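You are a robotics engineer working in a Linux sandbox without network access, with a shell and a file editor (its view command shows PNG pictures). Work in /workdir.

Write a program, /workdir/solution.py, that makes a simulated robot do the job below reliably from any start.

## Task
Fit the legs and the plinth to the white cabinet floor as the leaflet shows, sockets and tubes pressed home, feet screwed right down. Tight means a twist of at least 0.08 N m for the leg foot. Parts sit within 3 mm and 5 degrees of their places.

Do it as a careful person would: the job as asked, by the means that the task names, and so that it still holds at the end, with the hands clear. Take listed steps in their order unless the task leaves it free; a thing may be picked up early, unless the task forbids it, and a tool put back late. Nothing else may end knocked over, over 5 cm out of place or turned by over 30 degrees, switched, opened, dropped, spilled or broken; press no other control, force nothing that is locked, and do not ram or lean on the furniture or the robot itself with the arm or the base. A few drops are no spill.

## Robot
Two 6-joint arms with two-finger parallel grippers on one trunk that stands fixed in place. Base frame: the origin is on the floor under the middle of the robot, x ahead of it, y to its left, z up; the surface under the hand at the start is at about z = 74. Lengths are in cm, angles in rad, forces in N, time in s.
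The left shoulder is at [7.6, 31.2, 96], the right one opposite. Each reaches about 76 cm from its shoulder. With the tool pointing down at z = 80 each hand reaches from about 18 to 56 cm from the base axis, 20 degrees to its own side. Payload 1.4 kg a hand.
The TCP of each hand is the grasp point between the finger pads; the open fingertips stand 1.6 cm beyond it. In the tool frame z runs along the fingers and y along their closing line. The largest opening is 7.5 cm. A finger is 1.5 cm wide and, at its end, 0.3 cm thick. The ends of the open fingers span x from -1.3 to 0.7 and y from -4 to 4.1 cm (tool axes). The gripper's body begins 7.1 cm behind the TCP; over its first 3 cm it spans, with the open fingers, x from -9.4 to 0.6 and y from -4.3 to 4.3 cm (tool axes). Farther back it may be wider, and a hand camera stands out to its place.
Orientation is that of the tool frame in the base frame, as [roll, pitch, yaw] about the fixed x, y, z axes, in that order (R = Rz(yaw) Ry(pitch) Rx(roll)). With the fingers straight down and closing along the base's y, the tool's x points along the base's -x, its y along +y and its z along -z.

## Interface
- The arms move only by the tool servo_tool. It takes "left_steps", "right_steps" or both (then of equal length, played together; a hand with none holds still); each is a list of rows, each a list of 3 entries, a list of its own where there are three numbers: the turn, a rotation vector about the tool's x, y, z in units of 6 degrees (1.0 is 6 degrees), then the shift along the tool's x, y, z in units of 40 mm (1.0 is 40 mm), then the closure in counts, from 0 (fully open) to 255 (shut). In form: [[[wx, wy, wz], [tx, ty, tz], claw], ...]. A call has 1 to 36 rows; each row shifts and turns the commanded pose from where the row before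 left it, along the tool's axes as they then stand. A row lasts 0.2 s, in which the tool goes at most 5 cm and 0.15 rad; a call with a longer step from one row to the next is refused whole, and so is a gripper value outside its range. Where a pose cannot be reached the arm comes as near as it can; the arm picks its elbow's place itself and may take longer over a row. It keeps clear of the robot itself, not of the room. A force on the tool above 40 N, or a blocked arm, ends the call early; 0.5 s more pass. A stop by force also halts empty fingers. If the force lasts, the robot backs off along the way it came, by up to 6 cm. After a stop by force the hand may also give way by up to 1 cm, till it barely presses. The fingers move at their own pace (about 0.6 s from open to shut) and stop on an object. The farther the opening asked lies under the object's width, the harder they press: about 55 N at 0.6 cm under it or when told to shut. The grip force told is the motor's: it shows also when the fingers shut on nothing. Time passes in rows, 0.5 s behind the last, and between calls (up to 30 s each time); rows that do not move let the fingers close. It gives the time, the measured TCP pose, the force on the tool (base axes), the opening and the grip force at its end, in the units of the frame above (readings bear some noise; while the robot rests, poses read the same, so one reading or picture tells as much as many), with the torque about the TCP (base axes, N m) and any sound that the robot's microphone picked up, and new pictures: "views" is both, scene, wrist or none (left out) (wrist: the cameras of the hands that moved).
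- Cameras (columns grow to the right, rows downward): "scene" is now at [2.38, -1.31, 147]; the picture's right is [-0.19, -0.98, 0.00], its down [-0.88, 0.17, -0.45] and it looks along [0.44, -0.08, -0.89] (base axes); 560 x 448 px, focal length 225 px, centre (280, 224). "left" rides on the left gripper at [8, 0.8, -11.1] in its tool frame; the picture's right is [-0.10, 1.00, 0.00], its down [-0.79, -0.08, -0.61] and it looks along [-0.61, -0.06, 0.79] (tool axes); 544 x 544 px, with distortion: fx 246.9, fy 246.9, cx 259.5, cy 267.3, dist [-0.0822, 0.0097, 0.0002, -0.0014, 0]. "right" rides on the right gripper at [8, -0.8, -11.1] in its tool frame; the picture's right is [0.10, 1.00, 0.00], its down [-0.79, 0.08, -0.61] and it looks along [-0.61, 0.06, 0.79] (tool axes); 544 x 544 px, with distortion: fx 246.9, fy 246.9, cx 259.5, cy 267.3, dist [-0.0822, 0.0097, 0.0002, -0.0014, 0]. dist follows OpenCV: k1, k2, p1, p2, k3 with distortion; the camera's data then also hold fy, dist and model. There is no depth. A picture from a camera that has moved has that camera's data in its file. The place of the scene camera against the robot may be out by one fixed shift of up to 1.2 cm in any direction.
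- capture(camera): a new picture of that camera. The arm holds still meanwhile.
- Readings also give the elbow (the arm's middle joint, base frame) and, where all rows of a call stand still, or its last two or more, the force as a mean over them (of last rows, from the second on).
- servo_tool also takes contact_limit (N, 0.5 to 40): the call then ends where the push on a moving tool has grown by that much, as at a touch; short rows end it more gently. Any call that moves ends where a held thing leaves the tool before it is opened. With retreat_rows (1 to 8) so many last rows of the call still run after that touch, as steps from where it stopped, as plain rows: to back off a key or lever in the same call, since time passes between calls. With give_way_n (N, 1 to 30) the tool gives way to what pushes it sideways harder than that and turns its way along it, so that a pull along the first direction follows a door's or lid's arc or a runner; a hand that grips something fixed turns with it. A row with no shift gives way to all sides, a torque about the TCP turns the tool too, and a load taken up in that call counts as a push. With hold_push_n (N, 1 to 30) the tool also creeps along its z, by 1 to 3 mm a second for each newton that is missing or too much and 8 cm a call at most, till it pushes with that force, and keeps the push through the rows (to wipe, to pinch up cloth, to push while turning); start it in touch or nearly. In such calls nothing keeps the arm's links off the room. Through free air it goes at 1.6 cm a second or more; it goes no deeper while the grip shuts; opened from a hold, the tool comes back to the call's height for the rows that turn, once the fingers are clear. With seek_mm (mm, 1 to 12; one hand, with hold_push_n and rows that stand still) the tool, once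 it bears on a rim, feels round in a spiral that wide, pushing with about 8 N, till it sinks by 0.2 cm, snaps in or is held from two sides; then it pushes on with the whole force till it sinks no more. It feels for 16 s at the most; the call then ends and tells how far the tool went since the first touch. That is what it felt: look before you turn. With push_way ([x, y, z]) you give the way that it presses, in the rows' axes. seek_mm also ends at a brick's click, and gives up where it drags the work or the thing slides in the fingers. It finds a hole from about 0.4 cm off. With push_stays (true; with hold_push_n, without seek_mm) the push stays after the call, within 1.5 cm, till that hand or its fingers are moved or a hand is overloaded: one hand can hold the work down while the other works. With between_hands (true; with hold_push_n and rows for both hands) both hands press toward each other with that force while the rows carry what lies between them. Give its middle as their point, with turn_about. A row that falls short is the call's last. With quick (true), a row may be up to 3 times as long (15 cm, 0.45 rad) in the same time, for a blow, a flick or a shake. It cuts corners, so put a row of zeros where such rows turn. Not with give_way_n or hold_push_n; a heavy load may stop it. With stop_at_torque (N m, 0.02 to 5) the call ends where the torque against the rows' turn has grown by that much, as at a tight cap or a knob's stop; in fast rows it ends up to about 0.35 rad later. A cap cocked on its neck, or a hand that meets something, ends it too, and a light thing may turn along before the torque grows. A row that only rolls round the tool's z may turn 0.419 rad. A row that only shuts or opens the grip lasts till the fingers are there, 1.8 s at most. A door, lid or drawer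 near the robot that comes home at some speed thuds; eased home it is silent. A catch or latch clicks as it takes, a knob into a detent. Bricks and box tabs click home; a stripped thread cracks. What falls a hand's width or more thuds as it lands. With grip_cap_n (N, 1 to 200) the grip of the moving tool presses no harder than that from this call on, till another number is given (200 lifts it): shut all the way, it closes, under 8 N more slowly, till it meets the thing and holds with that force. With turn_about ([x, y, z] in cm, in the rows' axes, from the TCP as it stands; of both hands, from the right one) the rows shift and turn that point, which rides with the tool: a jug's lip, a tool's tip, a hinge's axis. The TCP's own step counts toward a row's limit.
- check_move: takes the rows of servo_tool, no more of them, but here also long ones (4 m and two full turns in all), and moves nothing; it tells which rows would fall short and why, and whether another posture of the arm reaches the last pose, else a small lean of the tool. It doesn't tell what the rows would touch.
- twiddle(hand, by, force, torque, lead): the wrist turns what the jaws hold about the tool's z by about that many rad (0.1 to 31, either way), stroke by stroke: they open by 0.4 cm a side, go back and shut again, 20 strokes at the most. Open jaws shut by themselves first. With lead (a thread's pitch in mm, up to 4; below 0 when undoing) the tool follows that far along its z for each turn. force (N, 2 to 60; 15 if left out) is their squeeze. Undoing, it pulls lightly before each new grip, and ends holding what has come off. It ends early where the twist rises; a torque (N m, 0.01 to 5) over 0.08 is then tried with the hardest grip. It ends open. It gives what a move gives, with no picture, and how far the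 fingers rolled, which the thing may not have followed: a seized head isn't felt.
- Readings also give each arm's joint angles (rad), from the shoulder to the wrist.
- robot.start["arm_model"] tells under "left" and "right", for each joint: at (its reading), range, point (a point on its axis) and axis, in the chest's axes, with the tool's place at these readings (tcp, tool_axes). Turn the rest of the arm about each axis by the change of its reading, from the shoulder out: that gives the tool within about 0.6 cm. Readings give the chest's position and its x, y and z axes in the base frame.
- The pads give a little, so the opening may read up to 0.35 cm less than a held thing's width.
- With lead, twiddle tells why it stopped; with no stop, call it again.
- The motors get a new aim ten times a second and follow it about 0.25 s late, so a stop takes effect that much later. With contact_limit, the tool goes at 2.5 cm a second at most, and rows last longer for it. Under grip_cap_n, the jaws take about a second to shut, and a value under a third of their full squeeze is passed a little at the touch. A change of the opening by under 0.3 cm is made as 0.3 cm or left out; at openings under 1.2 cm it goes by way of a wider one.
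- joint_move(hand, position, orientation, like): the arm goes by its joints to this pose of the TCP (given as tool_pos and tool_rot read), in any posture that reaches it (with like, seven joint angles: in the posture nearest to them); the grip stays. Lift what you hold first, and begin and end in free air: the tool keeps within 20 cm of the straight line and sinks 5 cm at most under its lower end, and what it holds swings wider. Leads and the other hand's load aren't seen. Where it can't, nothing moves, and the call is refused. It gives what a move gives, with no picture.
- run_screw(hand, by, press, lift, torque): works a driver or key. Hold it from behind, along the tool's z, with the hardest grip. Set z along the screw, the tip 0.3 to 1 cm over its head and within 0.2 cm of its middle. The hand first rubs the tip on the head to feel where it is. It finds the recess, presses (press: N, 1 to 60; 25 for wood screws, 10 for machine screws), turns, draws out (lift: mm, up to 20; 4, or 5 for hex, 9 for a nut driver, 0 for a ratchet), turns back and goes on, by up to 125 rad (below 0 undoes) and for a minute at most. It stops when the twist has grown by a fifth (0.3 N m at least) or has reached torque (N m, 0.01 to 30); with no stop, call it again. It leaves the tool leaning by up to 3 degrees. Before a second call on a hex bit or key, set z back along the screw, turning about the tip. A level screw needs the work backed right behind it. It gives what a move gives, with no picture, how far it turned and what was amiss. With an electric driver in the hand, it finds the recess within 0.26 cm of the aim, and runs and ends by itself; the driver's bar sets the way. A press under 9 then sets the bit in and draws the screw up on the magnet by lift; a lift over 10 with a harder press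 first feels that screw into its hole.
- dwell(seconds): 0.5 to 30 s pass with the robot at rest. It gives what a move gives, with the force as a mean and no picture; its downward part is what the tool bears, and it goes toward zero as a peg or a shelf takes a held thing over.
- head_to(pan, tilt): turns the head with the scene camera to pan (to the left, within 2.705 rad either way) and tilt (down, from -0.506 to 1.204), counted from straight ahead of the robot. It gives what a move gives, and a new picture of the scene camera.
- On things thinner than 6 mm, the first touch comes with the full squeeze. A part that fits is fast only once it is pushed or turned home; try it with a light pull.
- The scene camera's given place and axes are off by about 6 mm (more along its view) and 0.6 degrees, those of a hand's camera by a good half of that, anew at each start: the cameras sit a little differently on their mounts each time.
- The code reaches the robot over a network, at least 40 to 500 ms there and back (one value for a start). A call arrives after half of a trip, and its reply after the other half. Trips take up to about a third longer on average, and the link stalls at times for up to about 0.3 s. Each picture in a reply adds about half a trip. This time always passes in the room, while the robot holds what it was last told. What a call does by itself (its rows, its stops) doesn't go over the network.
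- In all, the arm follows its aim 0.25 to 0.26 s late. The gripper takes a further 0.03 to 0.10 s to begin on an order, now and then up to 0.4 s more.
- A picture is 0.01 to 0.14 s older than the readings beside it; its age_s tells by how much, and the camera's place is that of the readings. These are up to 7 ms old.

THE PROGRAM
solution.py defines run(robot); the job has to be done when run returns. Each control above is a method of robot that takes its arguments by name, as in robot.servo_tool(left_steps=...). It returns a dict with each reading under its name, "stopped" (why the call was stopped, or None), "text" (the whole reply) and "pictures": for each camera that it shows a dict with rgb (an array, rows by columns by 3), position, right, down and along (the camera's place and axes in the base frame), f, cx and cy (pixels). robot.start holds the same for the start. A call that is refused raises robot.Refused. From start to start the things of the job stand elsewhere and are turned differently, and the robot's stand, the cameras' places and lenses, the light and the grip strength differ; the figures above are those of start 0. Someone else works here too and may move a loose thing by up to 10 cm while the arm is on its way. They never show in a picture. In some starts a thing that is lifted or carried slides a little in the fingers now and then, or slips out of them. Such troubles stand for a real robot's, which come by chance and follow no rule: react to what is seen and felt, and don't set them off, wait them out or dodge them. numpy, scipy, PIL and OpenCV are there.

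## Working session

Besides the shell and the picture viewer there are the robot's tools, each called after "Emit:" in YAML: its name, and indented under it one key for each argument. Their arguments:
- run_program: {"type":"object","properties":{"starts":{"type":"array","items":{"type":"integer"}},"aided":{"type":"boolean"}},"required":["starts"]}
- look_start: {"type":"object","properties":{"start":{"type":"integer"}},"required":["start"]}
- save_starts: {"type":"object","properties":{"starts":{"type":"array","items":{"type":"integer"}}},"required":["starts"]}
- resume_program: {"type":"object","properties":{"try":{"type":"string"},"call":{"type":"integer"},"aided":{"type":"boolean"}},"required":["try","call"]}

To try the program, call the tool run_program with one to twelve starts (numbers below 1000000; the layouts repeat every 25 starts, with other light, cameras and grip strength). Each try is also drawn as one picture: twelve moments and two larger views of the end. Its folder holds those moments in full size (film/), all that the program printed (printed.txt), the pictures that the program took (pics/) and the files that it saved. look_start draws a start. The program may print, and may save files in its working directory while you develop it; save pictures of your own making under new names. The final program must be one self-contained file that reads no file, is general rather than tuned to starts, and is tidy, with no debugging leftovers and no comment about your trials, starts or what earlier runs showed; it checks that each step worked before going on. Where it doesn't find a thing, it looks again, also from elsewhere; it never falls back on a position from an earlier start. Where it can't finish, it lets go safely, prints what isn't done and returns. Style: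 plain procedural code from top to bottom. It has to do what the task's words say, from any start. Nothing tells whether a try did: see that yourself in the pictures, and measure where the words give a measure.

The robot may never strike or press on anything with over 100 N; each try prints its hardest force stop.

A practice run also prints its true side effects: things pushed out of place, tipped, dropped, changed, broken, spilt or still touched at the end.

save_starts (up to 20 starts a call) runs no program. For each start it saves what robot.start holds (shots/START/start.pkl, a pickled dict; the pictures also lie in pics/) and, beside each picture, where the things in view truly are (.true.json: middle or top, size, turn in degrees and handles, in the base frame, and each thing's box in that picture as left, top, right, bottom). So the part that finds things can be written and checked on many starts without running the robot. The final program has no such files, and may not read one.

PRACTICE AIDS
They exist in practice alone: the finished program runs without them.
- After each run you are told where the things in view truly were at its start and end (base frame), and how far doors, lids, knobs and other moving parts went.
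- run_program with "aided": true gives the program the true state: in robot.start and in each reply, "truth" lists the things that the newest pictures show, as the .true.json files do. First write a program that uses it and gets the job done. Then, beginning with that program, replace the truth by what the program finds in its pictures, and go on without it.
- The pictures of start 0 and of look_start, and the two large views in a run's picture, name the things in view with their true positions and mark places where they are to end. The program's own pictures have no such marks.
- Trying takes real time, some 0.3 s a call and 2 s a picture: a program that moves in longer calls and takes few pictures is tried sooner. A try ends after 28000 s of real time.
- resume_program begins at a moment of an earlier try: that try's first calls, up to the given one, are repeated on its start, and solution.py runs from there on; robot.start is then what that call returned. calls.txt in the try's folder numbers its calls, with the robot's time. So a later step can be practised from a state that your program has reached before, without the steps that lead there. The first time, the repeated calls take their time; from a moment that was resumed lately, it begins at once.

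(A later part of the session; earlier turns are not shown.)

```bash
cd /workdir && cat src/h_plan.py src/i_look.py
```

```text
# ---------------------------------------------------------------- keeping clear

FINGER_BALLS = np.array([[x, r, z, r] for z, r, back, count in [
    (1.45, 0.15, -0.7, 3), (0.7, 0.22, -1.35, 3), (-0.2, 0.3, -2.1, 4), (-1.3, 0.45, -2.9, 4),
    (-2.6, 0.7, -3.8, 4), (-4.2, 1.0, -5.4, 4), (-5.8, 1.3, -8.2, 5)] for x in np.linspace(back, 0.6 - r, count)])
BODY_BALLS = np.array([[x, y, -7.6, 2.0] for x in np.linspace(-8, -0.8, 4) for y in np.linspace(-3.3, 3.3, 4)]
                      + [[-4.4, 0, z, 3.7] for z in (-11, -14, -17)]
                      + [[8.5, 0.8, -11.8, 2.6], [8.5, -0.8, -11.8, 2.6], [5, 0, -13, 2], [2, 0, -13, 2]])
ARM_BALLS = [(3, [7.4, 0, 4]), (3, [7.4, 0, 7]), (3, [0, 0, 0]), (3, [2, 0, 5]), (2, [17, 0, 6]), (2, [9, 0, 6])]


def gaps_to(things, points, radii):
    """The least distance of each set of balls from each thing, counted up to 4 cm."""
    gaps = np.full((len(things),) + points.shape[:-1], 4.0)
    for gap, thing in zip(gaps, things):
        near = norm(points - middle(thing), axis=-1) - radii < thing.kind.size + 4
        local = apply(inv(thing.pose), points[near])
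        gap[near] = distance(thing.kind.shape, local) - np.broadcast_to(radii, near.shape)[near]
    return np.minimum(gaps.min(-1), 4.0)


def arm_balls(arm, q, opening, loaded):
    """Middles and radii of balls that stand for the arm in each of these postures."""
    frames = shoulder_pose(arm) @ joint_frames(q)
    finger = FINGER_BALLS + [0, opening / 2, 0, 0]
    balls = np.vstack([finger, finger * [1, -1, 1, 1], BODY_BALLS])
    if loaded:
        points = arm.load.kind.edges[::5, :3]
        balls = np.vstack([balls, np.c_[apply(arm.grip, points), np.full(len(points), 0.1)]])
    links = [spot(frames[:, joint], point)[:, None] for joint, point in ARM_BALLS]
    points = np.concatenate([apply(frames[:, 6], balls[:, :3])] + links, 1)
    return points, np.r_[balls[:, 3], np.full(len(links), 3.7)]


def arm_gaps(arm, q, opening, things, loaded=False):
    return gaps_to(things, *arm_balls(arm, q, opening, loaded))


def raised(arm, q, height, back):
    """The posture with the tool lifted to a height and drawn back toward the shoulder."""
    T = tool_pose(arm, q)
    inward = unit((spot(arm.shoulder) - spot(T)) * [1, 1, 0])
    steps = [np.r_[inward * more + Z * max(height - T[2, 3], 0), np.cross(Z, inward) * slant * DEG]
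             for slant in (0, 15, 30) for more in back + np.arange(0, 12, 2)]
    postures = np.vstack([posture(arm, nudged(T, np.array(steps))), q])
    return postures[~np.isnan(postures[:, 0])][0]


def route(arm, goal):
    """Postures, row by row, that take the arm and its load to the goal clear of everything."""
    best = (-0.5, None)
    opening = max(arm.opening, 7.5 * (1 - arm.claw / 255))
    for height, back in [(0, 0), (10, 0), (14, 0), (18, 0), (22, 0), (14, 6), (22, 8), (28, 4), (28, 14)]:
        stops = [arm.q, raised(arm, arm.q, height, back), raised(arm, goal, height, back), goal]
        path = np.vstack([swing_path(a, b) for a, b in zip(stops, stops[1:]) if abs(a - b).max() > 1e-3] + [goal])
        gaps = arm_gaps(arm, path, opening, job.things + job.bench, bool(arm.load))
        places = spot(tool_pose(arm, path))
        wanted = np.minimum(*(gaps[:, [end]] + 0.2 * norm(places - places[end], axis=1) for end in (0, -1)))
        spare = np.min(gaps - np.minimum(wanted - 0.2, 2.0))
        if spare >= 0:
            return path
        best = max(best, (spare, path), key=lambda entry: entry[0])
    if best[1] is None:
        raise Setback("there is no clear way for the arm")
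    return best[1]


def rest_posture(arm):
    return np.array([1.15 * arm.side, 0.2, -0.2, 1.3, 0, 0])


def parked(arm):
    return abs(arm.q - rest_posture(arm)).max() < 0.15


def park(arm):
    if not parked(arm):
        follow(arm, route(arm, rest_posture(arm)), rest=0)


def travel(arm, goal, **options):
    """Take the tool to a pose, with the other arm out of the way."""
    q = posture(arm, goal, 0.01)
    if np.isnan(q).any():
        raise Setback("a pose is out of reach")
    for other in job.arms:
        if other is not arm:
            park(other)
    follow(arm, route(arm, q), **options)


# ---------------------------------------------------------------- choosing grasps

HOVER = 4.0
MOVE_COST = 4.0


def strain(arm, T, rise):
    """How awkward tool poses are that are come to from above; infinite where out of reach."""
    cost = (lean(T @ DOWN) / (45 * DEG)) ** 2 + (T[..., 2, 1] / 0.2) ** 2
    for lift in (0, rise):
        q = posture(arm, shift(np.multiply.outer(lift, Z)) @ T) - arm.errors[:6]
        spare = np.minimum(q - LOWEST, HIGHEST - q)
        cost = cost + 0.7 * np.sum(np.maximum(1 - spare / [0.3, 0.3, 0.5, 0.2, 0.3, 0.3], 0) ** 2, -1)
    return np.nan_to_num(cost, nan=np.inf)


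def crowding(arm, T, opening, things):
    """How near the open hand comes to things at these poses; infinite where it touches."""
    if not len(T):
        return 0.0
    gaps = arm_gaps(arm, posture(arm, T, 0), opening, things)
    return np.where(gaps.min(0) > 0.08, 3 * np.sum(np.maximum(1 - gaps, 0) ** 2, 0), np.inf)


def reach_costs(kind, places, rise):
    """The strain of every grasp at every place, by place, arm and grasp."""
    costs = np.full((len(places), 2, len(kind.grasps)), np.inf)
    upward = np.einsum("pa,gab->pgb", places[:, 2, :3], kind.grasps[:, :3, :3])
    p, g = np.nonzero((upward[..., 2] < -0.45) & (abs(upward[..., 1]) < 0.3))
    for a, arm in enumerate(job.arms):
        costs[p, a, g] = strain(arm, places[p] @ kind.grasps[g], rise)
    return costs


def way_stations(thing):
    """Poses in which a part may be put down on the way, to be taken anew."""
    others = [other for other in job.things if other is not thing]
    spots = np.array([[x, 0, FLOOR_TOP] for x in (-8, -1.5, 5)])
    spots = list(spots[gaps_to(others, spots[:, None] + Z, 4.0).min(0, initial=4) > 1.5])
    grid = plane_grid(np.arange(-14, 20, 2), np.arange(-56, 57, 2), 0).reshape(-1, 3)
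    room = gaps_to(others + job.bench[1:], grid[:, None] + Z, 4.5).min(0)
    for arm in job.arms:
        merit = np.where(room > 0.5, room - 0.2 * norm(grid - spot(arm.shoulder, [38, 0, -22]), axis=1), -np.inf)
        for _ in range(2):
            if merit.max() > -np.inf:
                spots.append(grid[merit.argmax()])
                merit[norm(grid - spots[-1], axis=1) < 8] = -np.inf
    rests = [pose for lie in thing.kind.lies[:thing.kind.rests] for pose in resting(thing.kind, lie, 30)]
    return np.array([shift(place) @ rest for place in spots for rest in rests]).reshape(-1, 4, 4)


def plan_carry(thing, goals):
    """The first move of the easiest way to bring a part to one of its goals, or None.

    A part that lies on its side may be taken askew: the closing fingers swing it round.
    """
    kind = thing.kind
    twists = np.array([0, -20, 20, -40, 40] if abs(thing.pose[2, 2]) < 0.7 else [0]) * DEG
    starts = shift(middle(thing)) @ turn(Z, twists) @ shift(-middle(thing)) @ thing.pose
    stations = way_stations(thing)
    places = np.concatenate([starts, goals, stations])
    role = np.repeat(["start", "goal", "station"], [len(starts), len(goals), len(stations)])
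    costs = np.concatenate([reach_costs(kind, starts, HOVER), 2 * reach_costs(kind, goals, kind.entry + 2),
                            reach_costs(kind, stations, HOVER)])
    costs[:len(starts)] += (abs(twists) / (12 * DEG))[:, None, None]
    sunk = spot(kind.grasps, [0, 0, 0.85])[:, 2] < min(kind.middle[2], 1.0) + (kind is TUBE) * 3
    costs[np.ix_(role == "goal", [0, 1], sunk)] = np.inf
    openings = np.full(len(places), kind.width + 2.0)
    openings[1:len(starts)] = 7.5
    others = [other for other in job.things if other is not thing] + job.bench
    checked = np.zeros(len(places), bool)
    while True:
        to_go = np.where(role == "goal", 0, np.inf)
        for _ in range(4):
            onward = costs + np.where(role == "start", np.inf, to_go)[:, None, None]
            total = costs + onward.min(0) + MOVE_COST
            to_go = np.where(role == "goal", 0, total.min((1, 2)))
        way, grasps = [to_go[:len(starts)].argmin()], []
        if np.isinf(to_go[way[0]]):
            return None
        while role[way[-1]] != "goal":
            grasps.append(np.unravel_index(total[way[-1]].argmin(), total.shape[1:]))
            way.append(onward[(slice(None),) + grasps[-1]].argmin())
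        if checked[way].all():
            a, g = grasps[0]
            usable = (role == "goal") | checked & (role == "station")
            return Record(arm=job.arms[a], pick=places[way[0]] @ kind.grasps[g], grip=inv(kind.grasps[g]),
                                   opening=openings[way[0]], cost=to_go[way[0]], moves=len(grasps),
                                   places=places[usable], to_go=to_go[usable])
        for p in (p for p in way if not checked[p]):
            checked[p] = True
            itself = make_thing(kind, thing.pose if role[p] == "start" else places[p])
            for arm, row in zip(job.arms, costs[p]):
                open_to = np.isfinite(row)
                if open_to.any():
                    row[open_to] += crowding(arm, places[p] @ kind.grasps[open_to], openings[p], others + [itself])


# ---------------------------------------------------------------- looking round

def aimed(arm, place, slant=0, sideways=0, roll=0):
    """A tool pose at a place; the fingers slant away from the shoulder (degrees)."""
    out = np.asarray(place) - spot(arm.shoulder)
    return (shift(place) @ turn(Z, np.arctan2(out[..., 1], out[..., 0])) @ turn(Y, -slant * DEG)
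            @ turn(X, sideways * DEG) @ turn(Z, roll * DEG) @ DOWN)


def mask_arms(view):
    """Mark the pixels that the arms cover, but for the one that bears the camera."""
    for arm in job.arms:
        if arm is not view.arm:
            points, radii = arm_balls(arm, arm.q[None], arm.opening, bool(arm.load))
            depths = apply(inv(view.pose), points[0])[:, 2]
            for pixel, radius, depth in zip(project(view, points[0]), radii, depths):
                if depth > 5:
                    cv2.circle(view.free, pixel.astype(int).tolist(), int((radius + 2) * view.lens[0, 0] / depth), 0, -1)
    return view


def scene_view():
    for arm in job.arms:
        park(arm)
    picture = job.robot.capture(camera="scene")["pictures"]["scene"]
    return chart(mask_arms(make_view(picture, job.base @ given_camera(picture))))


def find_work_frame():
    for arm in job.arms:
        follow(arm, swing_path(arm.q, rest_posture(arm)), rest=0)
    for pan, tilt in [(-0.1, 1.05), (0.3, 0.9), (-0.5, 0.9), (0, 1.2)]:
        job.robot.head_to(pan=pan, tilt=tilt)
        job.robot.dwell(seconds=0.5)
        picture = job.robot.capture(camera="scene")["pictures"]["scene"]
        floor = find_floor(make_view(picture, given_camera(picture)))
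        if floor is not None:
            job.base = inv(floor)
            for arm in job.arms:
                arm.shoulder = job.base @ arm.root
            return
    raise Setback("the cabinet floor is not in sight")


def calibrate_arm(arm):
    """Look at the floor's holes from several sides, to learn where the hand truly is."""
    side, views = arm.side, []
    for place, slant, sideways, roll in [
            ([-2, 4 * side, 22], 10, 0, 0), ([-4, 0, 16], 20, 15 * side, 60 * side),
            ([-4, 0, 16], 20, -15 * side, -60 * side), ([-4, 6 * side, 14], 40, 0, 0),
            ([0, 0, 26], 5, 0, 0), ([0, -4 * side, 20], 15, 0, 30), ([-2, 0, 18], 15, 0, -30)]:
        postures = posture(arm, aimed(arm, place, slant + np.arange(0, 40, 3), sideways, roll))
        postures = postures[~np.isnan(postures[:, 0])]
        if len(postures) and len(views) < 4:
            follow(arm, swing_path(arm.q, postures[0]), picture=True)
            view = hand_view(arm)
            if view.holes:
                views.append(chart(mask_arms(view)))
    follow(arm, swing_path(arm.q, raised(arm, arm.q, 22, 4)), rest=0)
    follow(arm, swing_path(arm.q, rest_posture(arm)), rest=0)
    if len(views) < 2:
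        raise Setback(f"the {arm.name} hand's camera does not find the floor's holes")
    return views


def outlooks(arm):
    """Postures, clear of all that is known, from which the hand's camera sees the table."""
    bearing, out, height, slant, roll = (a.ravel() for a in np.meshgrid(
        np.arange(-60, 61, 10) * DEG, np.arange(24, 70, 6), [8, 13, 18, 24], [-20, 0, 20, 40], [-70, 0, 70]))
    places = np.c_[spot(arm.shoulder)[:2] + np.c_[np.cos(bearing), np.sin(bearing)] * out[:, None], height]
    postures = posture(arm, aimed(arm, places, slant, 0, roll), 0.2)
    postures = postures[~np.isnan(postures[:, 0])]
    return postures[arm_gaps(arm, postures, 7.5, job.things + job.bench).min(0) > 3]


def sight_worth(view, pose, points, normals, near):
    """How well a camera at a pose sees small faces that should be seen from this near."""
    way = spot(pose) - points
    facing = np.sum(unit(way) * normals, 1)
    worth = np.clip((1.4 * facing - 0.4) * (near / norm(way, axis=1)) ** 2, 0, 0.6)
    return worth * (sample(view.free, project(view, points + 2 * np.array([X, -X, Y, -Y])[:, None], pose)).min(0) > 0.99)


def look_at(points, normals, near, views, most):
    """Add views from the hands till the points are seen well, each from two sides."""
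    def seen(view, pose):
        stand_in = Record(**{**vars(view), "pose": pose})
        return sight_worth(view, pose, points, normals, near) * in_sight(stand_in, points, small)

    small = [thing for thing in job.things if thing.kind is not PLINTH and thing.seat is None]
    need = np.maximum(1 - sum(seen(view, view.pose) for view in views), np.zeros(len(points)))
    options = [Record(arm=arm, q=q, pose=tool_pose(arm, q) @ arm.mount, checked=False)
               for arm in job.arms if not arm.load for q in outlooks(arm)]
    worth = np.array([sight_worth(option.arm.sample_view, option.pose, points, normals, near) for option in options])
    eyes, chosen = np.array([spot(option.pose) for option in options]), []
    while len(chosen) < most:
        gains = np.minimum(worth, need) @ need
        best = options[gains.argmax()]
        if gains.max() < 0.1 + 0.008 * len(points):
            break
        if best.checked:
            chosen.append(best)
            need = np.maximum(need - worth[gains.argmax()], 0)
            worth[norm(eyes - spot(best.pose), axis=1) < 7] = 0
        else:
            best.checked = True
            worth[gains.argmax()] = seen(best.arm.sample_view, best.pose)
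    for option in sorted(chosen, key=lambda option: (option.arm.side, -option.arm.side * option.q[0])):
        option.arm.claw = 0
        travel(option.arm, tool_pose(option.arm, option.q), picture=True)
        views.append(chart(mask_arms(hand_view(option.arm))))


def survey(views):
    """Find all loose parts anew, with a closer look at what is in doubt."""
    grid = MAP[::15, ::15][job.table_top[::15, ::15]] + 0.5 * Z
    in_reach = np.min([norm(grid - spot(arm.shoulder), axis=1) for arm in job.arms], 0) < 80
    grid = grid[in_reach & (grid[:, 0] < 32) & (abs(grid[:, 1]) < 58)]
    look_at(grid, Z, 32, views, 9)
    job.things = [thing for thing in job.things if thing.seat is not None or thing.kind is PLINTH]
    faces = [(place, Z) for place in find_parts(views, job.table_top, strict=True)]
    region = np.any([norm(MAP - place, axis=2) < 5 for place, _ in faces], 0)
    for tube in loose(TUBE):
        judge_mouth(tube, views)
        if tube.mouth < 1:
            ends = [(spot(tube.pose), -tube.pose[:3, 2]), (spot(tube.pose, TUBE.height * Z), tube.pose[:3, 2])]
            faces.append(max(ends, key=lambda end: end[1] @ (Z - X)))
    if faces:
        print('  closer', np.array(faces)[:, 0].round().astype(int).tolist())  #D
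        known, count = loose(TUBE), len(views)
        look_at(*np.swapaxes(faces, 0, 1), 18, views, 7)
        find_parts(views, region)
        for tube in loose(TUBE):
            judge_mouth(tube, views[count:] if tube in known else views)
    survey_note()  #D


def loose(kind):
    return [thing for thing in job.things if thing.kind is kind and thing.seat is None]


def first_look():
    find_work_frame()
    views = [scene_view()]
    dump(views[0])  #D
    for arm in job.arms:
        views += calibrate_arm(arm)
        arm.sample_view = Record(**{key: vars(views[-1])[key] for key in ("free", "lens", "dist")})
    find_bench(views)
    pose = find_plinth(views)
    if pose is not None:
        job.things.append(make_thing(PLINTH, pose))
        job.bench.append(make_thing(RACK, pose))
    survey(views)


def cover(view, thing):
    """How well a thing's silhouette is filled with a part's colours, from -1 to 1."""
    signs = part_signs(view, [thing])[silhouette(view, thing.kind.shape, thing.pose) > 0]
    return signs.sum() / (abs(signs).sum() + 10)


def close_look(arm, thing):
    """Set a loose part's pose right from above it. Tells whether all is about as it was planned."""
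    view = chart(hand_view(arm))
    tilts = 4 * (thing.kind is FOOT)
    pose, share = fit(view, thing.kind, thing.pose, spread([0.35, 0.35, 0.01], [tilts, tilts, 6]), [thing])
    change, thing.pose = step_to(thing.pose, pose), pose
    print(f'  close v{DEV.n - 1} {share:.2f} cover {cover(view, thing):.2f} cal {view.holes} {view.share:.2f} {view.chi:.0f}', mmdeg(change), versus(thing.kind, pose))  #D
    if share < 0.35 or (thing.kind is not PLINTH and share + 0.3 * cover(view, thing) < 0.45):
        raise Setback(f"the {thing.kind.name} is not where it was")
    known = len(job.things)
    find_parts([view], norm(MAP - middle(thing), axis=2) < 9, strict=True)
    turned = thing.kind is TUBE and judge_mouth(thing, [view])
    return len(job.things) == known and not turned and norm(change[:3]) < 0.8 and norm(change[3:]) < 7 * DEG


def look_in_hand(arm):
    """See how the load sits in the fingers; it may have slid."""
    view, kind = hand_view(arm), arm.load.kind
    axes = np.kron(np.eye(2), view.tool[:3, :3].T)
    pose = view.tool @ arm.grip
    spin = spread([0, 0, 0], [0, 0, 3]) @ np.kron(np.eye(2), pose[:3, :3].T)
    still = fit(view, kind, pose, np.r_[spread([0.1, 0.1, 0.1], [0, 0, 0]), spin], [arm.load])
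    slid = fit(view, kind, pose, np.r_[spread([0.35, 0.06, 0.35], [1, 6, 0]) @ axes, 2 * spin], [arm.load])
    print(f'  in hand v{DEV.n - 1} cal {view.holes} {view.share:.2f} {view.chi:.0f} still {still[1]:.2f}', mmdeg(step_to(pose, still[0])), versus(kind, still[0]), f'slid {slid[1]:.2f}', mmdeg(step_to(pose, slid[0])), versus(kind, slid[0]))  #D
    pose, share = slid if slid[1] > still[1] + 0.07 else still
    if share > 0.3:
        arm.grip = inv(view.tool) @ pose
    return view
```

```bash
cd /workdir && cat src/j_hand.py src/k_job.py src/z_run.py exp/dev.py build.py
```

```text
# ---------------------------------------------------------------- handling parts

def load_pose(arm):
    return tool_pose(arm) @ arm.grip


def holds(arm):
    return abs(arm.opening + 0.1 - arm.load.kind.width) < 0.4


def take(thing, plan):
    """Pick a part up as planned; False if a close look calls for a new plan."""
    arm, before = plan.arm, thing.pose
    print(f'take {thing.kind.name} {middle(thing).round()} {arm.name} slant {lean(plan.pick @ DOWN) / DEG:.0f} moves {plan.moves} cost {plan.cost:.0f}')  #D
    arm.claw = closure(plan.opening)
    travel(arm, shift(HOVER * Z) @ plan.pick, picture=True)
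    if not close_look(arm, thing):
        return False
    change = step_to(before, thing.pose)[3:]
    if thing.kind.symmetry > 4:
        change -= before[:3, 2] * (before[:3, 2] @ change)
    pick = shift(middle(thing)) @ turn(change) @ shift(-spot(before, thing.kind.middle)) @ plan.pick
    land(arm, pick, 0)
    set_fingers(arm, 0, 4)
    print(f'  shut {arm.opening}', mmdeg(step_to(pick, tool_pose(arm))))  #D
    job.things.remove(thing)
    arm.load, arm.grip = thing, shift(spot(inv(tool_pose(arm)) @ pick) * [1, 0, 1]) @ plan.grip
    if not holds(arm):
        let_go(arm, plan.opening)
        raise Setback(f"the fingers missed the {thing.kind.name}")
    follow(arm, upward_path(arm, HOVER), rest=0)
    return True


def let_go(arm, opening=None, rise=HOVER):
    """Open the fingers and draw the hand up, ready for a picture."""
    thing = arm.load
    thing.pose, arm.load = load_pose(arm), None
    job.things.append(thing)
    set_fingers(arm, opening or thing.kind.width + 1.5, 3)
    follow(arm, upward_path(arm, rise), picture=True)


def bring(kind, goals):
    """Bring one of the loose parts of a kind over one of the goals; gives the arm and that goal."""
    candidates = loose(kind)
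    for _ in range(8):
        plans = [(plan_carry(thing, goals), thing) for thing in candidates]
        plans = [(plan, thing) for plan, thing in plans if plan]
        if not plans:
            raise Setback(f"there is no {kind.name} that can be taken")
        plan, thing = min(plans, key=lambda entry: entry[0].cost)
        arm, candidates = plan.arm, [thing]
        if not take(thing, plan):
            continue
        last = plan.moves == 1
        rise = kind.entry + 2 if last else HOVER
        costs = strain(arm, plan.places @ inv(plan.grip), rise) + plan.to_go
        place = plan.places[np.where((plan.to_go == 0) == last, costs, np.inf).argmin()]
        travel(arm, shift(rise * Z) @ place @ inv(arm.grip), picture=True)
        if not holds(arm):
            raise Setback(f"the {kind.name} slipped from the fingers")
        look_in_hand(arm)
        if last:
            print(f'  hover slant {lean(tool_pose(arm) @ DOWN) / DEG:.0f} v{DEV.n - 1} q', arm.motor)  #D
            return arm, place
        land(arm, place @ inv(arm.grip), 0.2)
        let_go(arm)
        thing.pose = place
    raise Setback(f"the {kind.name} can't be brought to its place")


def push(arm, forces, point, pose=None, picture=False):
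    """Press down at a point of the tool, with one force a row, on the way to a pose."""
    q = arm.q if pose is None else posture(arm, pose, -0.05)
    q = np.where(np.isnan(q), arm.q, q)
    commands = []
    for force in forces:
        arm.effort = effort_for(arm, q, force, point)
        commands.append(motor_command(arm, q, np.clip((q - arm.q) / 0.005, -1, 1), arm.effort))
    picture = picture or DEV.pics  #D
    send(arm, commands, picture)


def best_aim(misses):
    """The shift from its reckoned place at which a hole most likely is, after these misses."""
    grid = plane_grid(*[np.linspace(-0.5, 0.5, 41)] * 2, 0).reshape(-1, 3)
    chance = (1 + (norm(grid, axis=1) / 0.13) ** 2) ** -2.5
    for miss in misses:
        chance *= 1 - 0.85 * np.exp(-(norm((grid - miss)[:, :2], axis=1) / 0.09) ** 2)
    return shift(grid[chance.argmax()])


# ---------------------------------------------------------------- the steps of the job

def seats(kind, leg):
    return shift(LEGS[leg] + kind.home * Z) @ turn(Z, np.arange(kind.symmetry) * 2 * np.pi / kind.symmetry)


def feel_in(arm, goal, depth, force):
    """Set the load on its seat again and again, till a push sinks it by this depth."""
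    kind, misses = arm.load.kind, []
    rim = shift(kind.entry * Z) @ goal
    for attempt in range(1, 31):
        land(arm, best_aim(misses) @ rim @ inv(arm.grip), 0.25)
        miss = step_to(rim, load_pose(arm))[:3]
        push(arm, [force / 2, force, force], spot(arm.grip), shift([*miss[:2], -1.5 * depth]) @ rim @ inv(arm.grip))
        print('    land', (spot(best_aim(misses))[:2] * 10).round(1), (miss * 10).round(1), mmdeg(step_to(rim, load_pose(arm))), versus(kind, rim) * DEV.pics, job.heard)  #D
        misses.append(step_to(rim, load_pose(arm))[:3])
        if misses[-1][2] < -depth:
            return
        push(arm, [force / 3, 0], spot(arm.grip))
        if attempt % 6 == 0:
            follow(arm, upward_path(arm, 1.5), picture=True)
            look_in_hand(arm)
    raise Setback(f"the {kind.name} does not go onto its seat")


def press_in_grip(arm, goal, forces):
    """Press the load down, harder and harder; tells whether it snapped in."""
    force = 5
    for harder in forces:
        if "snap" not in job.heard:
            upright = shift(step_to(goal, load_pose(arm))[:3] * [1, 1, 0]) @ goal @ inv(arm.grip)
            push(arm, [(force + harder) / 2, harder, harder], spot(arm.grip), upright)
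            print(f'    {harder}N', mmdeg(step_to(goal, load_pose(arm))), job.heard, arm.reply[arm.name + '_force'][2], versus(arm.load.kind, goal) * DEV.pics)  #D
            force = harder
    push(arm, [force / 2, 1, 0], spot(arm.grip))
    return "snap" in job.heard


def set_socket(arm, goal):
    feel_in(arm, goal, 0.2, 14)
    return press_in_grip(arm, goal, [21])


def set_tube(arm, goal):
    feel_in(arm, goal, 0.5, 4)
    return press_in_grip(arm, goal, [9, 14, 19])


def set_clip(arm, goal):
    feel_in(arm, goal, 0.5, 3)
    glide(arm, shift(-0.2 * Z) @ goal @ inv(arm.grip), 3, press=2)
    press_in_grip(arm, goal, [7])
    return True


def set_foot(arm, goal):
    feel_in(arm, goal, -0.3, 3)
    return False


def set_part(kind, leg, skill):
    """Bring a loose part onto its seat, let go of it and see that it sits there."""
    arm, goal = bring(kind, seats(kind, leg))
    thing, job.heard = arm.load, ""
    thing.fast = skill(arm, goal)
    let_go(arm, rise=HOVER + 4 * (kind is CLIP))
    view = hand_view(arm)
    pose, share = fit(view, kind, shift((thing.pose - goal)[2, 3] * Z) @ goal, spread([0.05, 0.05, 0.3], [1, 1, 3]), [thing])
    print(f'  SET {kind.name} {leg} fast {thing.fast} v{DEV.n - 1} {share:.2f}', mmdeg(step_to(goal, pose)), versus(kind, goal))  #D
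    if share < 0.45:
        raise Setback(f"the {kind.name} does not sit on its seat")
    thing.seat, thing.pose = leg, goal if thing.fast else pose
    return thing


def press_home(thing):
    """Press a socket by its plate, or a tube by its rim, with both fingertips till it snaps in."""
    height, opening = (1.25, 4.7) if thing.kind is SOCKET else (TUBE.height, 2.55)
    around, slant = (a.ravel() * DEG for a in np.meshgrid(np.arange(0, 360, 10), np.arange(-50, 51, 5)))
    tips = np.c_[np.clip(-5 * slant, -0.6, 0.5), 0 * slant, 0 * slant + 1.55]
    poses = shift(spot(thing.pose, height * Z)) @ turn(Z, around) @ turn(Y, slant) @ DOWN @ shift(-tips)
    others = [other for other in job.things if other is not thing]
    costs = np.array([strain(arm, poses, HOVER) + 4 * slant ** 2 + parked(arm) for arm in job.arms])
    for arm, row in zip(job.arms, costs):
        row[np.isfinite(row)] += crowding(arm, poses[np.isfinite(row)], opening, others)
    if np.isinf(costs.min()):
        raise Setback("the fingertips don't reach")
    a, best = np.unravel_index(costs.argmin(), costs.shape)
    arm, job.heard = job.arms[a], ""
    arm.claw = closure(opening)
    travel(arm, shift(HOVER * Z) @ poses[best])
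    for _ in range(4):
        land(arm, shift(0.2 * Z) @ poses[best], 0)
        if abs(spot(inv(poses[best]) @ tool_pose(arm))[1]) < 0.12:
            break
    home = shift((thing.kind.home - thing.pose[2, 3]) * Z) @ poses[best]
    for forces in ([2, 5, 9, 14], [19, 24, 29, 29], [18, 8, 2, 0]):
        push(arm, forces, tips[best], home if forces[-1] else None)
        print(f'    tips {forces[-1]}N slant {slant[best] / DEG:.0f} open {arm.opening}', mmdeg(step_to(home, tool_pose(arm))), job.heard, arm.reply[arm.name + '_force'][2], versus(thing.kind, seats(thing.kind, thing.seat)[0]) * DEV.pics)  #D
        if norm(step_to(home, tool_pose(arm))[:3]) > 1.0:
            raise Setback(f"the fingertips slid off the {thing.kind.name}")
    follow(arm, upward_path(arm, HOVER), rest=0)
    thing.fast = "snap" in job.heard
    if thing.fast:
        thing.pose = max(seats(thing.kind, thing.seat), key=lambda seat: seat[:3, 0] @ thing.pose[:3, 0])


def plan_stroke(foot):
    """The arm, its grasp and the angles of the longest easy stroke that turns a foot clockwise."""
    others = [other for other in job.things if other is not foot]
    angles = np.arange(36) * -10 * DEG
    best = Record(merit=0)
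    for arm, slant in product(job.arms, np.arange(-40, 51, 5) * DEG):
        grasp = shift(2.8 * Z) @ turn(Y, -slant) @ DOWN @ shift([0.3, 0, -0.4])
        poses = shift(spot(foot.pose)) @ turn(Z, angles) @ grasp
        costs = strain(arm, shift((FOOT.home - foot.pose[2, 3]) * Z) @ poses, 4.0)
        costs[np.isfinite(costs)] += crowding(arm, poses[np.isfinite(costs)], 7.0, others)
        for first, count in product(range(36), range(4, 21)):
            span = np.take(costs, range(first, first + count), mode="wrap")
            merit = (count - 1) / (count + 6) / (1 + 0.1 * span.max() + 0.1 * span.mean() + 0.05 * parked(arm))
            if merit > best.merit:
                best = Record(merit=merit, arm=arm, grasp=grasp, angles=angles[first] + angles[[0, count - 1]])
    if not best.merit:
        raise Setback("no hand can turn the foot")
    return best.arm, best.grasp, best.angles


def screw_down(foot):
    arm, grasp, (first, last) = plan_stroke(foot)
    print(f'  stroke {arm.name} slant {lean(grasp @ DOWN) / DEG:.0f} span {(first - last) / DEG:.0f}')  #D
    speeds = np.minimum(*[np.arange(1, (first - last) / 0.13 + 4)[::way] for way in (1, -1)]).clip(0, 3)
    shares = np.r_[0, np.cumsum(speeds) / speeds.sum()]
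    circle = turn(Z, first + (last - first) * shares) @ grasp
    helix = shift(np.outer(shares * (last - first) / (2 * np.pi) * PITCH, Z)) @ circle
    arm.claw = closure(6.5)
    place = shift(LEGS[foot.seat] + foot.pose[2, 3] * Z)
    travel(arm, shift(1.8 * Z) @ place @ circle[0])
    land(arm, place @ circle[0], 0)
    tight = 0
    for stroke in range(int(12 * 2 * np.pi / (first - last))):
        arm.squeeze = [20, 20, 30, 40, 200, 200][tight]
        set_fingers(arm, 0, 4)
        a = step_to(place @ circle[0], tool_pose(arm)), arm.opening, arm.reply[arm.name + '_grip_force']  #D
        follow(arm, posture(arm, place @ helix, -0.05), rest=1, press=3)
        b = step_to(place @ helix[-1], tool_pose(arm)), arm.opening, arm.reply[arm.name + '_moment'][2]  #D
        set_fingers(arm, 6.5, 1)
        follow(arm, posture(arm, place @ circle[::-1], -0.05), picture=True)
        pose, share = fit(hand_view(arm), FOOT, place, spread([0.05, 0.05, 0.3], [1, 1, 0]), [foot])
        print(f'    {stroke} v{DEV.n - 1} shut', mmdeg(a[0])[:-15], *a[1:], 'end', mmdeg(b[0]), *b[1:], f'z {pose[2, 3]:.2f} {share:.2f}', versus(FOOT, pose))  #D
        if share < 0.35:
            raise Setback("the foot has left its tube")
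        foot.pose = place = shift(LEGS[foot.seat] + pose[2, 3] * Z)
        tight += pose[2, 3] < FOOT.home + 0.15
        if tight > 5:
            break
    arm.squeeze, foot.fast = 200, True
    follow(arm, upward_path(arm, HOVER), rest=0)


def recover():
    """After a setback: free the hands and find all loose parts anew."""
    for arm in job.arms:
        arm.squeeze = 200
        push(arm, [0], Z)
        if arm.load and arm.opening < 0.25:
            arm.load = None
        if arm.load:
            follow(arm, upward_path(arm, arm.load.kind.entry + 2))
            places = way_stations(arm.load)
            place = places[strain(arm, places @ inv(arm.grip), HOVER).argmin()]
            travel(arm, shift(HOVER * Z) @ place @ inv(arm.grip))
            land(arm, place @ inv(arm.grip), 0.2)
            let_go(arm)
    survey([scene_view()])


def run(robot):
    robot = Spy(robot)  #D
    vars(job).update(robot=robot, things=[], bench=[], whites={}, heard="")
    job.arms = [make_arm("left", 1), make_arm("right", -1)]
    first_look()
    work()


def seated(kind, leg):
    return next((thing for thing in job.things if thing.kind is kind and thing.seat == leg), None)


def work():
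    for kind, skill, finish in [(SOCKET, set_socket, press_home), (TUBE, set_tube, press_home), (CLIP, set_clip, None), (FOOT, set_foot, screw_down)]:
        for leg in range(2):
            for attempt in range(3):
                try:
                    thing = seated(kind, leg) or set_part(kind, leg, skill)
                    if not thing.fast:
                        finish(thing)
                    if thing.fast:
                        break
                except Setback as why:
                    print("SETBACK", why)
                    if attempt == 1: break
                    recover()
            if kind in (SOCKET, TUBE) and not (seated(kind, leg) and seated(kind, leg).fast):
                return

# ======== dev harness
import pickle, time, os, sys, types
sys.modules['rec'] = types.ModuleType('rec'); sys.modules['rec'].Record = Record; Record.__module__ = 'rec'
np.set_printoptions(precision=2, suppress=True, linewidth=200)
DEV = SimpleNamespace(all={}, stats=[], n=0, tag='', truth=[], F=None, clock=0, calls=0, pics=True)
class Spy:
    def __init__(s, r):
        s.r = r; s.start = r.start; s.Refused = r.Refused; s.note(r.start)
    def note(s, out):
        if 'clock' in out: DEV.clock = out['clock']
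        if out.get('truth') is not None:
            DEV.truth = out['truth']
            for t in DEV.truth: DEV.all[t['name'], tuple(t['centre'])] = t
            for t in DEV.truth:
                if DEV.F is None and t['name'] == 'plinth board': DEV.F = np.array([t['centre'][0] + .5, t['centre'][1] + 41.6, 74])
    def __getattr__(s, k):
        f = getattr(s.r, k)
        def g(**kw):
            DEV.calls += 1
            out = f(**kw); s.note(out)
            for key in out:
                if 'sound' in key or 'heard' in key: out[key] in ('snap',None) or print(f'      {key}: {out[key]}')
            return out
        return g
def truth(name):
    return [(np.array(t['centre']) - DEV.F, t['yaw'], t['tilt']) for t in DEV.truth if name in t['name']]
def near_truth(name, p):
    L = truth(name)
    return min(L, key=lambda t: norm(t[0] - p)) if L else None
def dump(view):
    d = dict(rgb=view.rgb.astype(np.uint8), pose=view.pose, lens=view.lens, dist=view.dist, tag=DEV.tag, truth=DEV.truth, F=DEV.F, call=DEV.calls)
    if view.arm: d.update(hand=view.arm.name, tool=view.tool, opening=view.arm.opening, holes=view.holes)
    d['job'] = {k: v for k, v in vars(job).items() if k != 'robot'}
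    keep = [a.reply for a in job.arms]
    for a in job.arms: a.reply = {k: v for k, v in a.reply.items() if k != 'pictures'}
    for a in job.arms:
        if hasattr(a, 'sample_view'): a.sample_view.free = a.sample_view.free.astype(np.uint8)
    pickle.dump(d, open(f'v{DEV.n:03d}.pkl', 'wb')); view.n = DEV.n; DEV.n += 1
    for a, r in zip(job.arms, keep): a.reply = r
_hand_view = hand_view
def hand_view(arm):
    v = _hand_view(arm); dump(v); return v
import builtins
_log = []
def print(*a):
    if not _log: _log.append(open('log.txt', 'w'))
    builtins.print(f'{DEV.calls:4d} {DEV.clock:4.0f}', *a, file=_log[0], flush=True)
def restore(robot, run, n):
    import glob
    d = pickle.load(open(sorted(glob.glob(f'/workdir/runs/{run}*'))[-1] + f'/v{n:03d}.pkl', 'rb'))
    DEV.F = d['F']; DEV.calls = d['call']; DEV.n = n + 1
    vars(job).update(d['job']); job.robot = Spy(robot)
    return rekind()
def rekind():
    kinds = {k.name: k for k in globals().values() if isinstance(k, SimpleNamespace) and hasattr(k, 'edges')}
    for t in job.things + job.bench + [a.load for a in job.arms if a.load]: t.kind = kinds.get(t.kind.name, t.kind)
    return job.arms
KINDS = {k.name: k for k in (SOCKET, TUBE, CLIP, FOOT, PLINTH)}
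def true_thing(t, F):
    k = KINDS[t['name']]; c = np.array(t['centre']) - F; yaw = t['yaw']; tilt = t['tilt']
    if k is TUBE and tilt > 45: yaw += 180
    if k is CLIP: yaw += 90
    if k is PLINTH: yaw += 90
    return make_thing(k, shift(c) @ turn(Z, yaw * DEG) @ turn(Y, (tilt if tilt > 8 else 0) * DEG) @ shift(-k.middle))
def true_bench(F):
    return [make_thing(k, np.eye(4)) for k in (make_kind('table',[box((-22,48),(-65,65),(-3,0))],gap=4), FLOOR, STOPS)] + [make_thing(TRUNK, shift(-F)),make_thing(BLOCK,shift([-8,-28.5,0])),make_thing(RACK,shift([-.5,-41.15,0])@turn(Z,-90*DEG))]
def true_goals(kind, leg):
    if kind is PLINTH: return shift([8.6, 0, kind.home])[None]
    return shift(LEGS[leg] + kind.home * Z) @ turn(Z, np.arange(kind.symmetry) * 2 * np.pi / kind.symmetry)
def mmdeg(d): return '[%s | %s]' % (' '.join('%.1f' % x for x in d[:3] * 10), ' '.join('%.1f' % x for x in d[3:] / DEG))
def versus(kind, P):
    c = spot(P, kind.middle); t = near_truth(kind.name, c) if DEV.F is not None else None
    return '' if t is None else '<%s y%.0f t%.0f/%.0f>' % (' '.join('%.1f' % x for x in (c - t[0]) * 10), t[1], t[2], lean(P) / DEG)
def guess_note(found, peak, best, others, strict):
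    c = spot(best.pose, best.kind.middle)
    if not DEV.all: return
    t = min(DEV.all.values(), key=lambda t: norm(t['centre'] - DEV.F - c)); d = c - t['centre'] + DEV.F
    good = t['name'] == best.kind.name and norm(d) < 1 and (abs(lean(best.pose) / DEG - t['tilt']) < 20 or best.kind is TUBE)
    DEV.stats.append((good, best.kind.name, best.merit, best.edges, best.area, others[0].merit))
    if good != found and (found or not strict): print('   guess BAD', found, c.round(), t['name'], t['tilt'], d.round(1), 'pk%.2f' % peak, ' | '.join('%s%.0f %.0f/%.0f e%.0f' % (g.kind.name.split()[1], lean(g.pose) / DEG, g.merit, g.area, g.edges) for g in [best] + others[:2]))
def true_mouth(P):
    c = spot(P, TUBE.middle); L = [t for t in DEV.all.values() if t['name'] == 'leg tube']
    if not L: return 0
    t = min(L, key=lambda t: norm(t['centre'] - DEV.F - c))
    return np.sign(true_thing(t, DEV.F).pose[:3, 2] @ P[:3, 2])
def mouth_note(view, pose):
    u, f, d = view.uneven; del view.uneven
    open('mouth.txt', 'a').write('%d %.3f %.2f %.0f %d %.0f %.0f\n' % (true_mouth(pose) * np.sign(f), u, abs(f), d, getattr(view, 'n', -1), *spot(pose, TUBE.middle)[:2]))
def survey_note():
    print('SURVEY v%d' % (DEV.n - 1), [len(loose(k)) for k in SMALL_PARTS + [PLINTH]], 'mouth', np.array([t.mouth * (true_mouth(t.pose) or 1) for t in loose(TUBE)]), [(b.kind.name[:3], *spot(b.pose)[:2].round().tolist()) for b in job.bench[4:]], job.bench[0].kind.low[:2])
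import sys,glob,re
def source(extra=(),debug=False):
    s=''.join(open(f).read() for f in sorted(glob.glob('/workdir/src/*.py')))
    if not debug: s=re.sub(r'(?m)^.*#D\n','',s)
    return s+''.join(open(f).read() for f in extra)
if __name__=='__main__':
    extra=(['exp/dev.py']+[a for a in sys.argv[1:] if a!='dev']) if len(sys.argv)>1 else []
    s=source(extra,bool(extra)); compile(s,'solution.py','exec'); open('solution.py','w').write(s); print(s.count('\n'),'lines')
```

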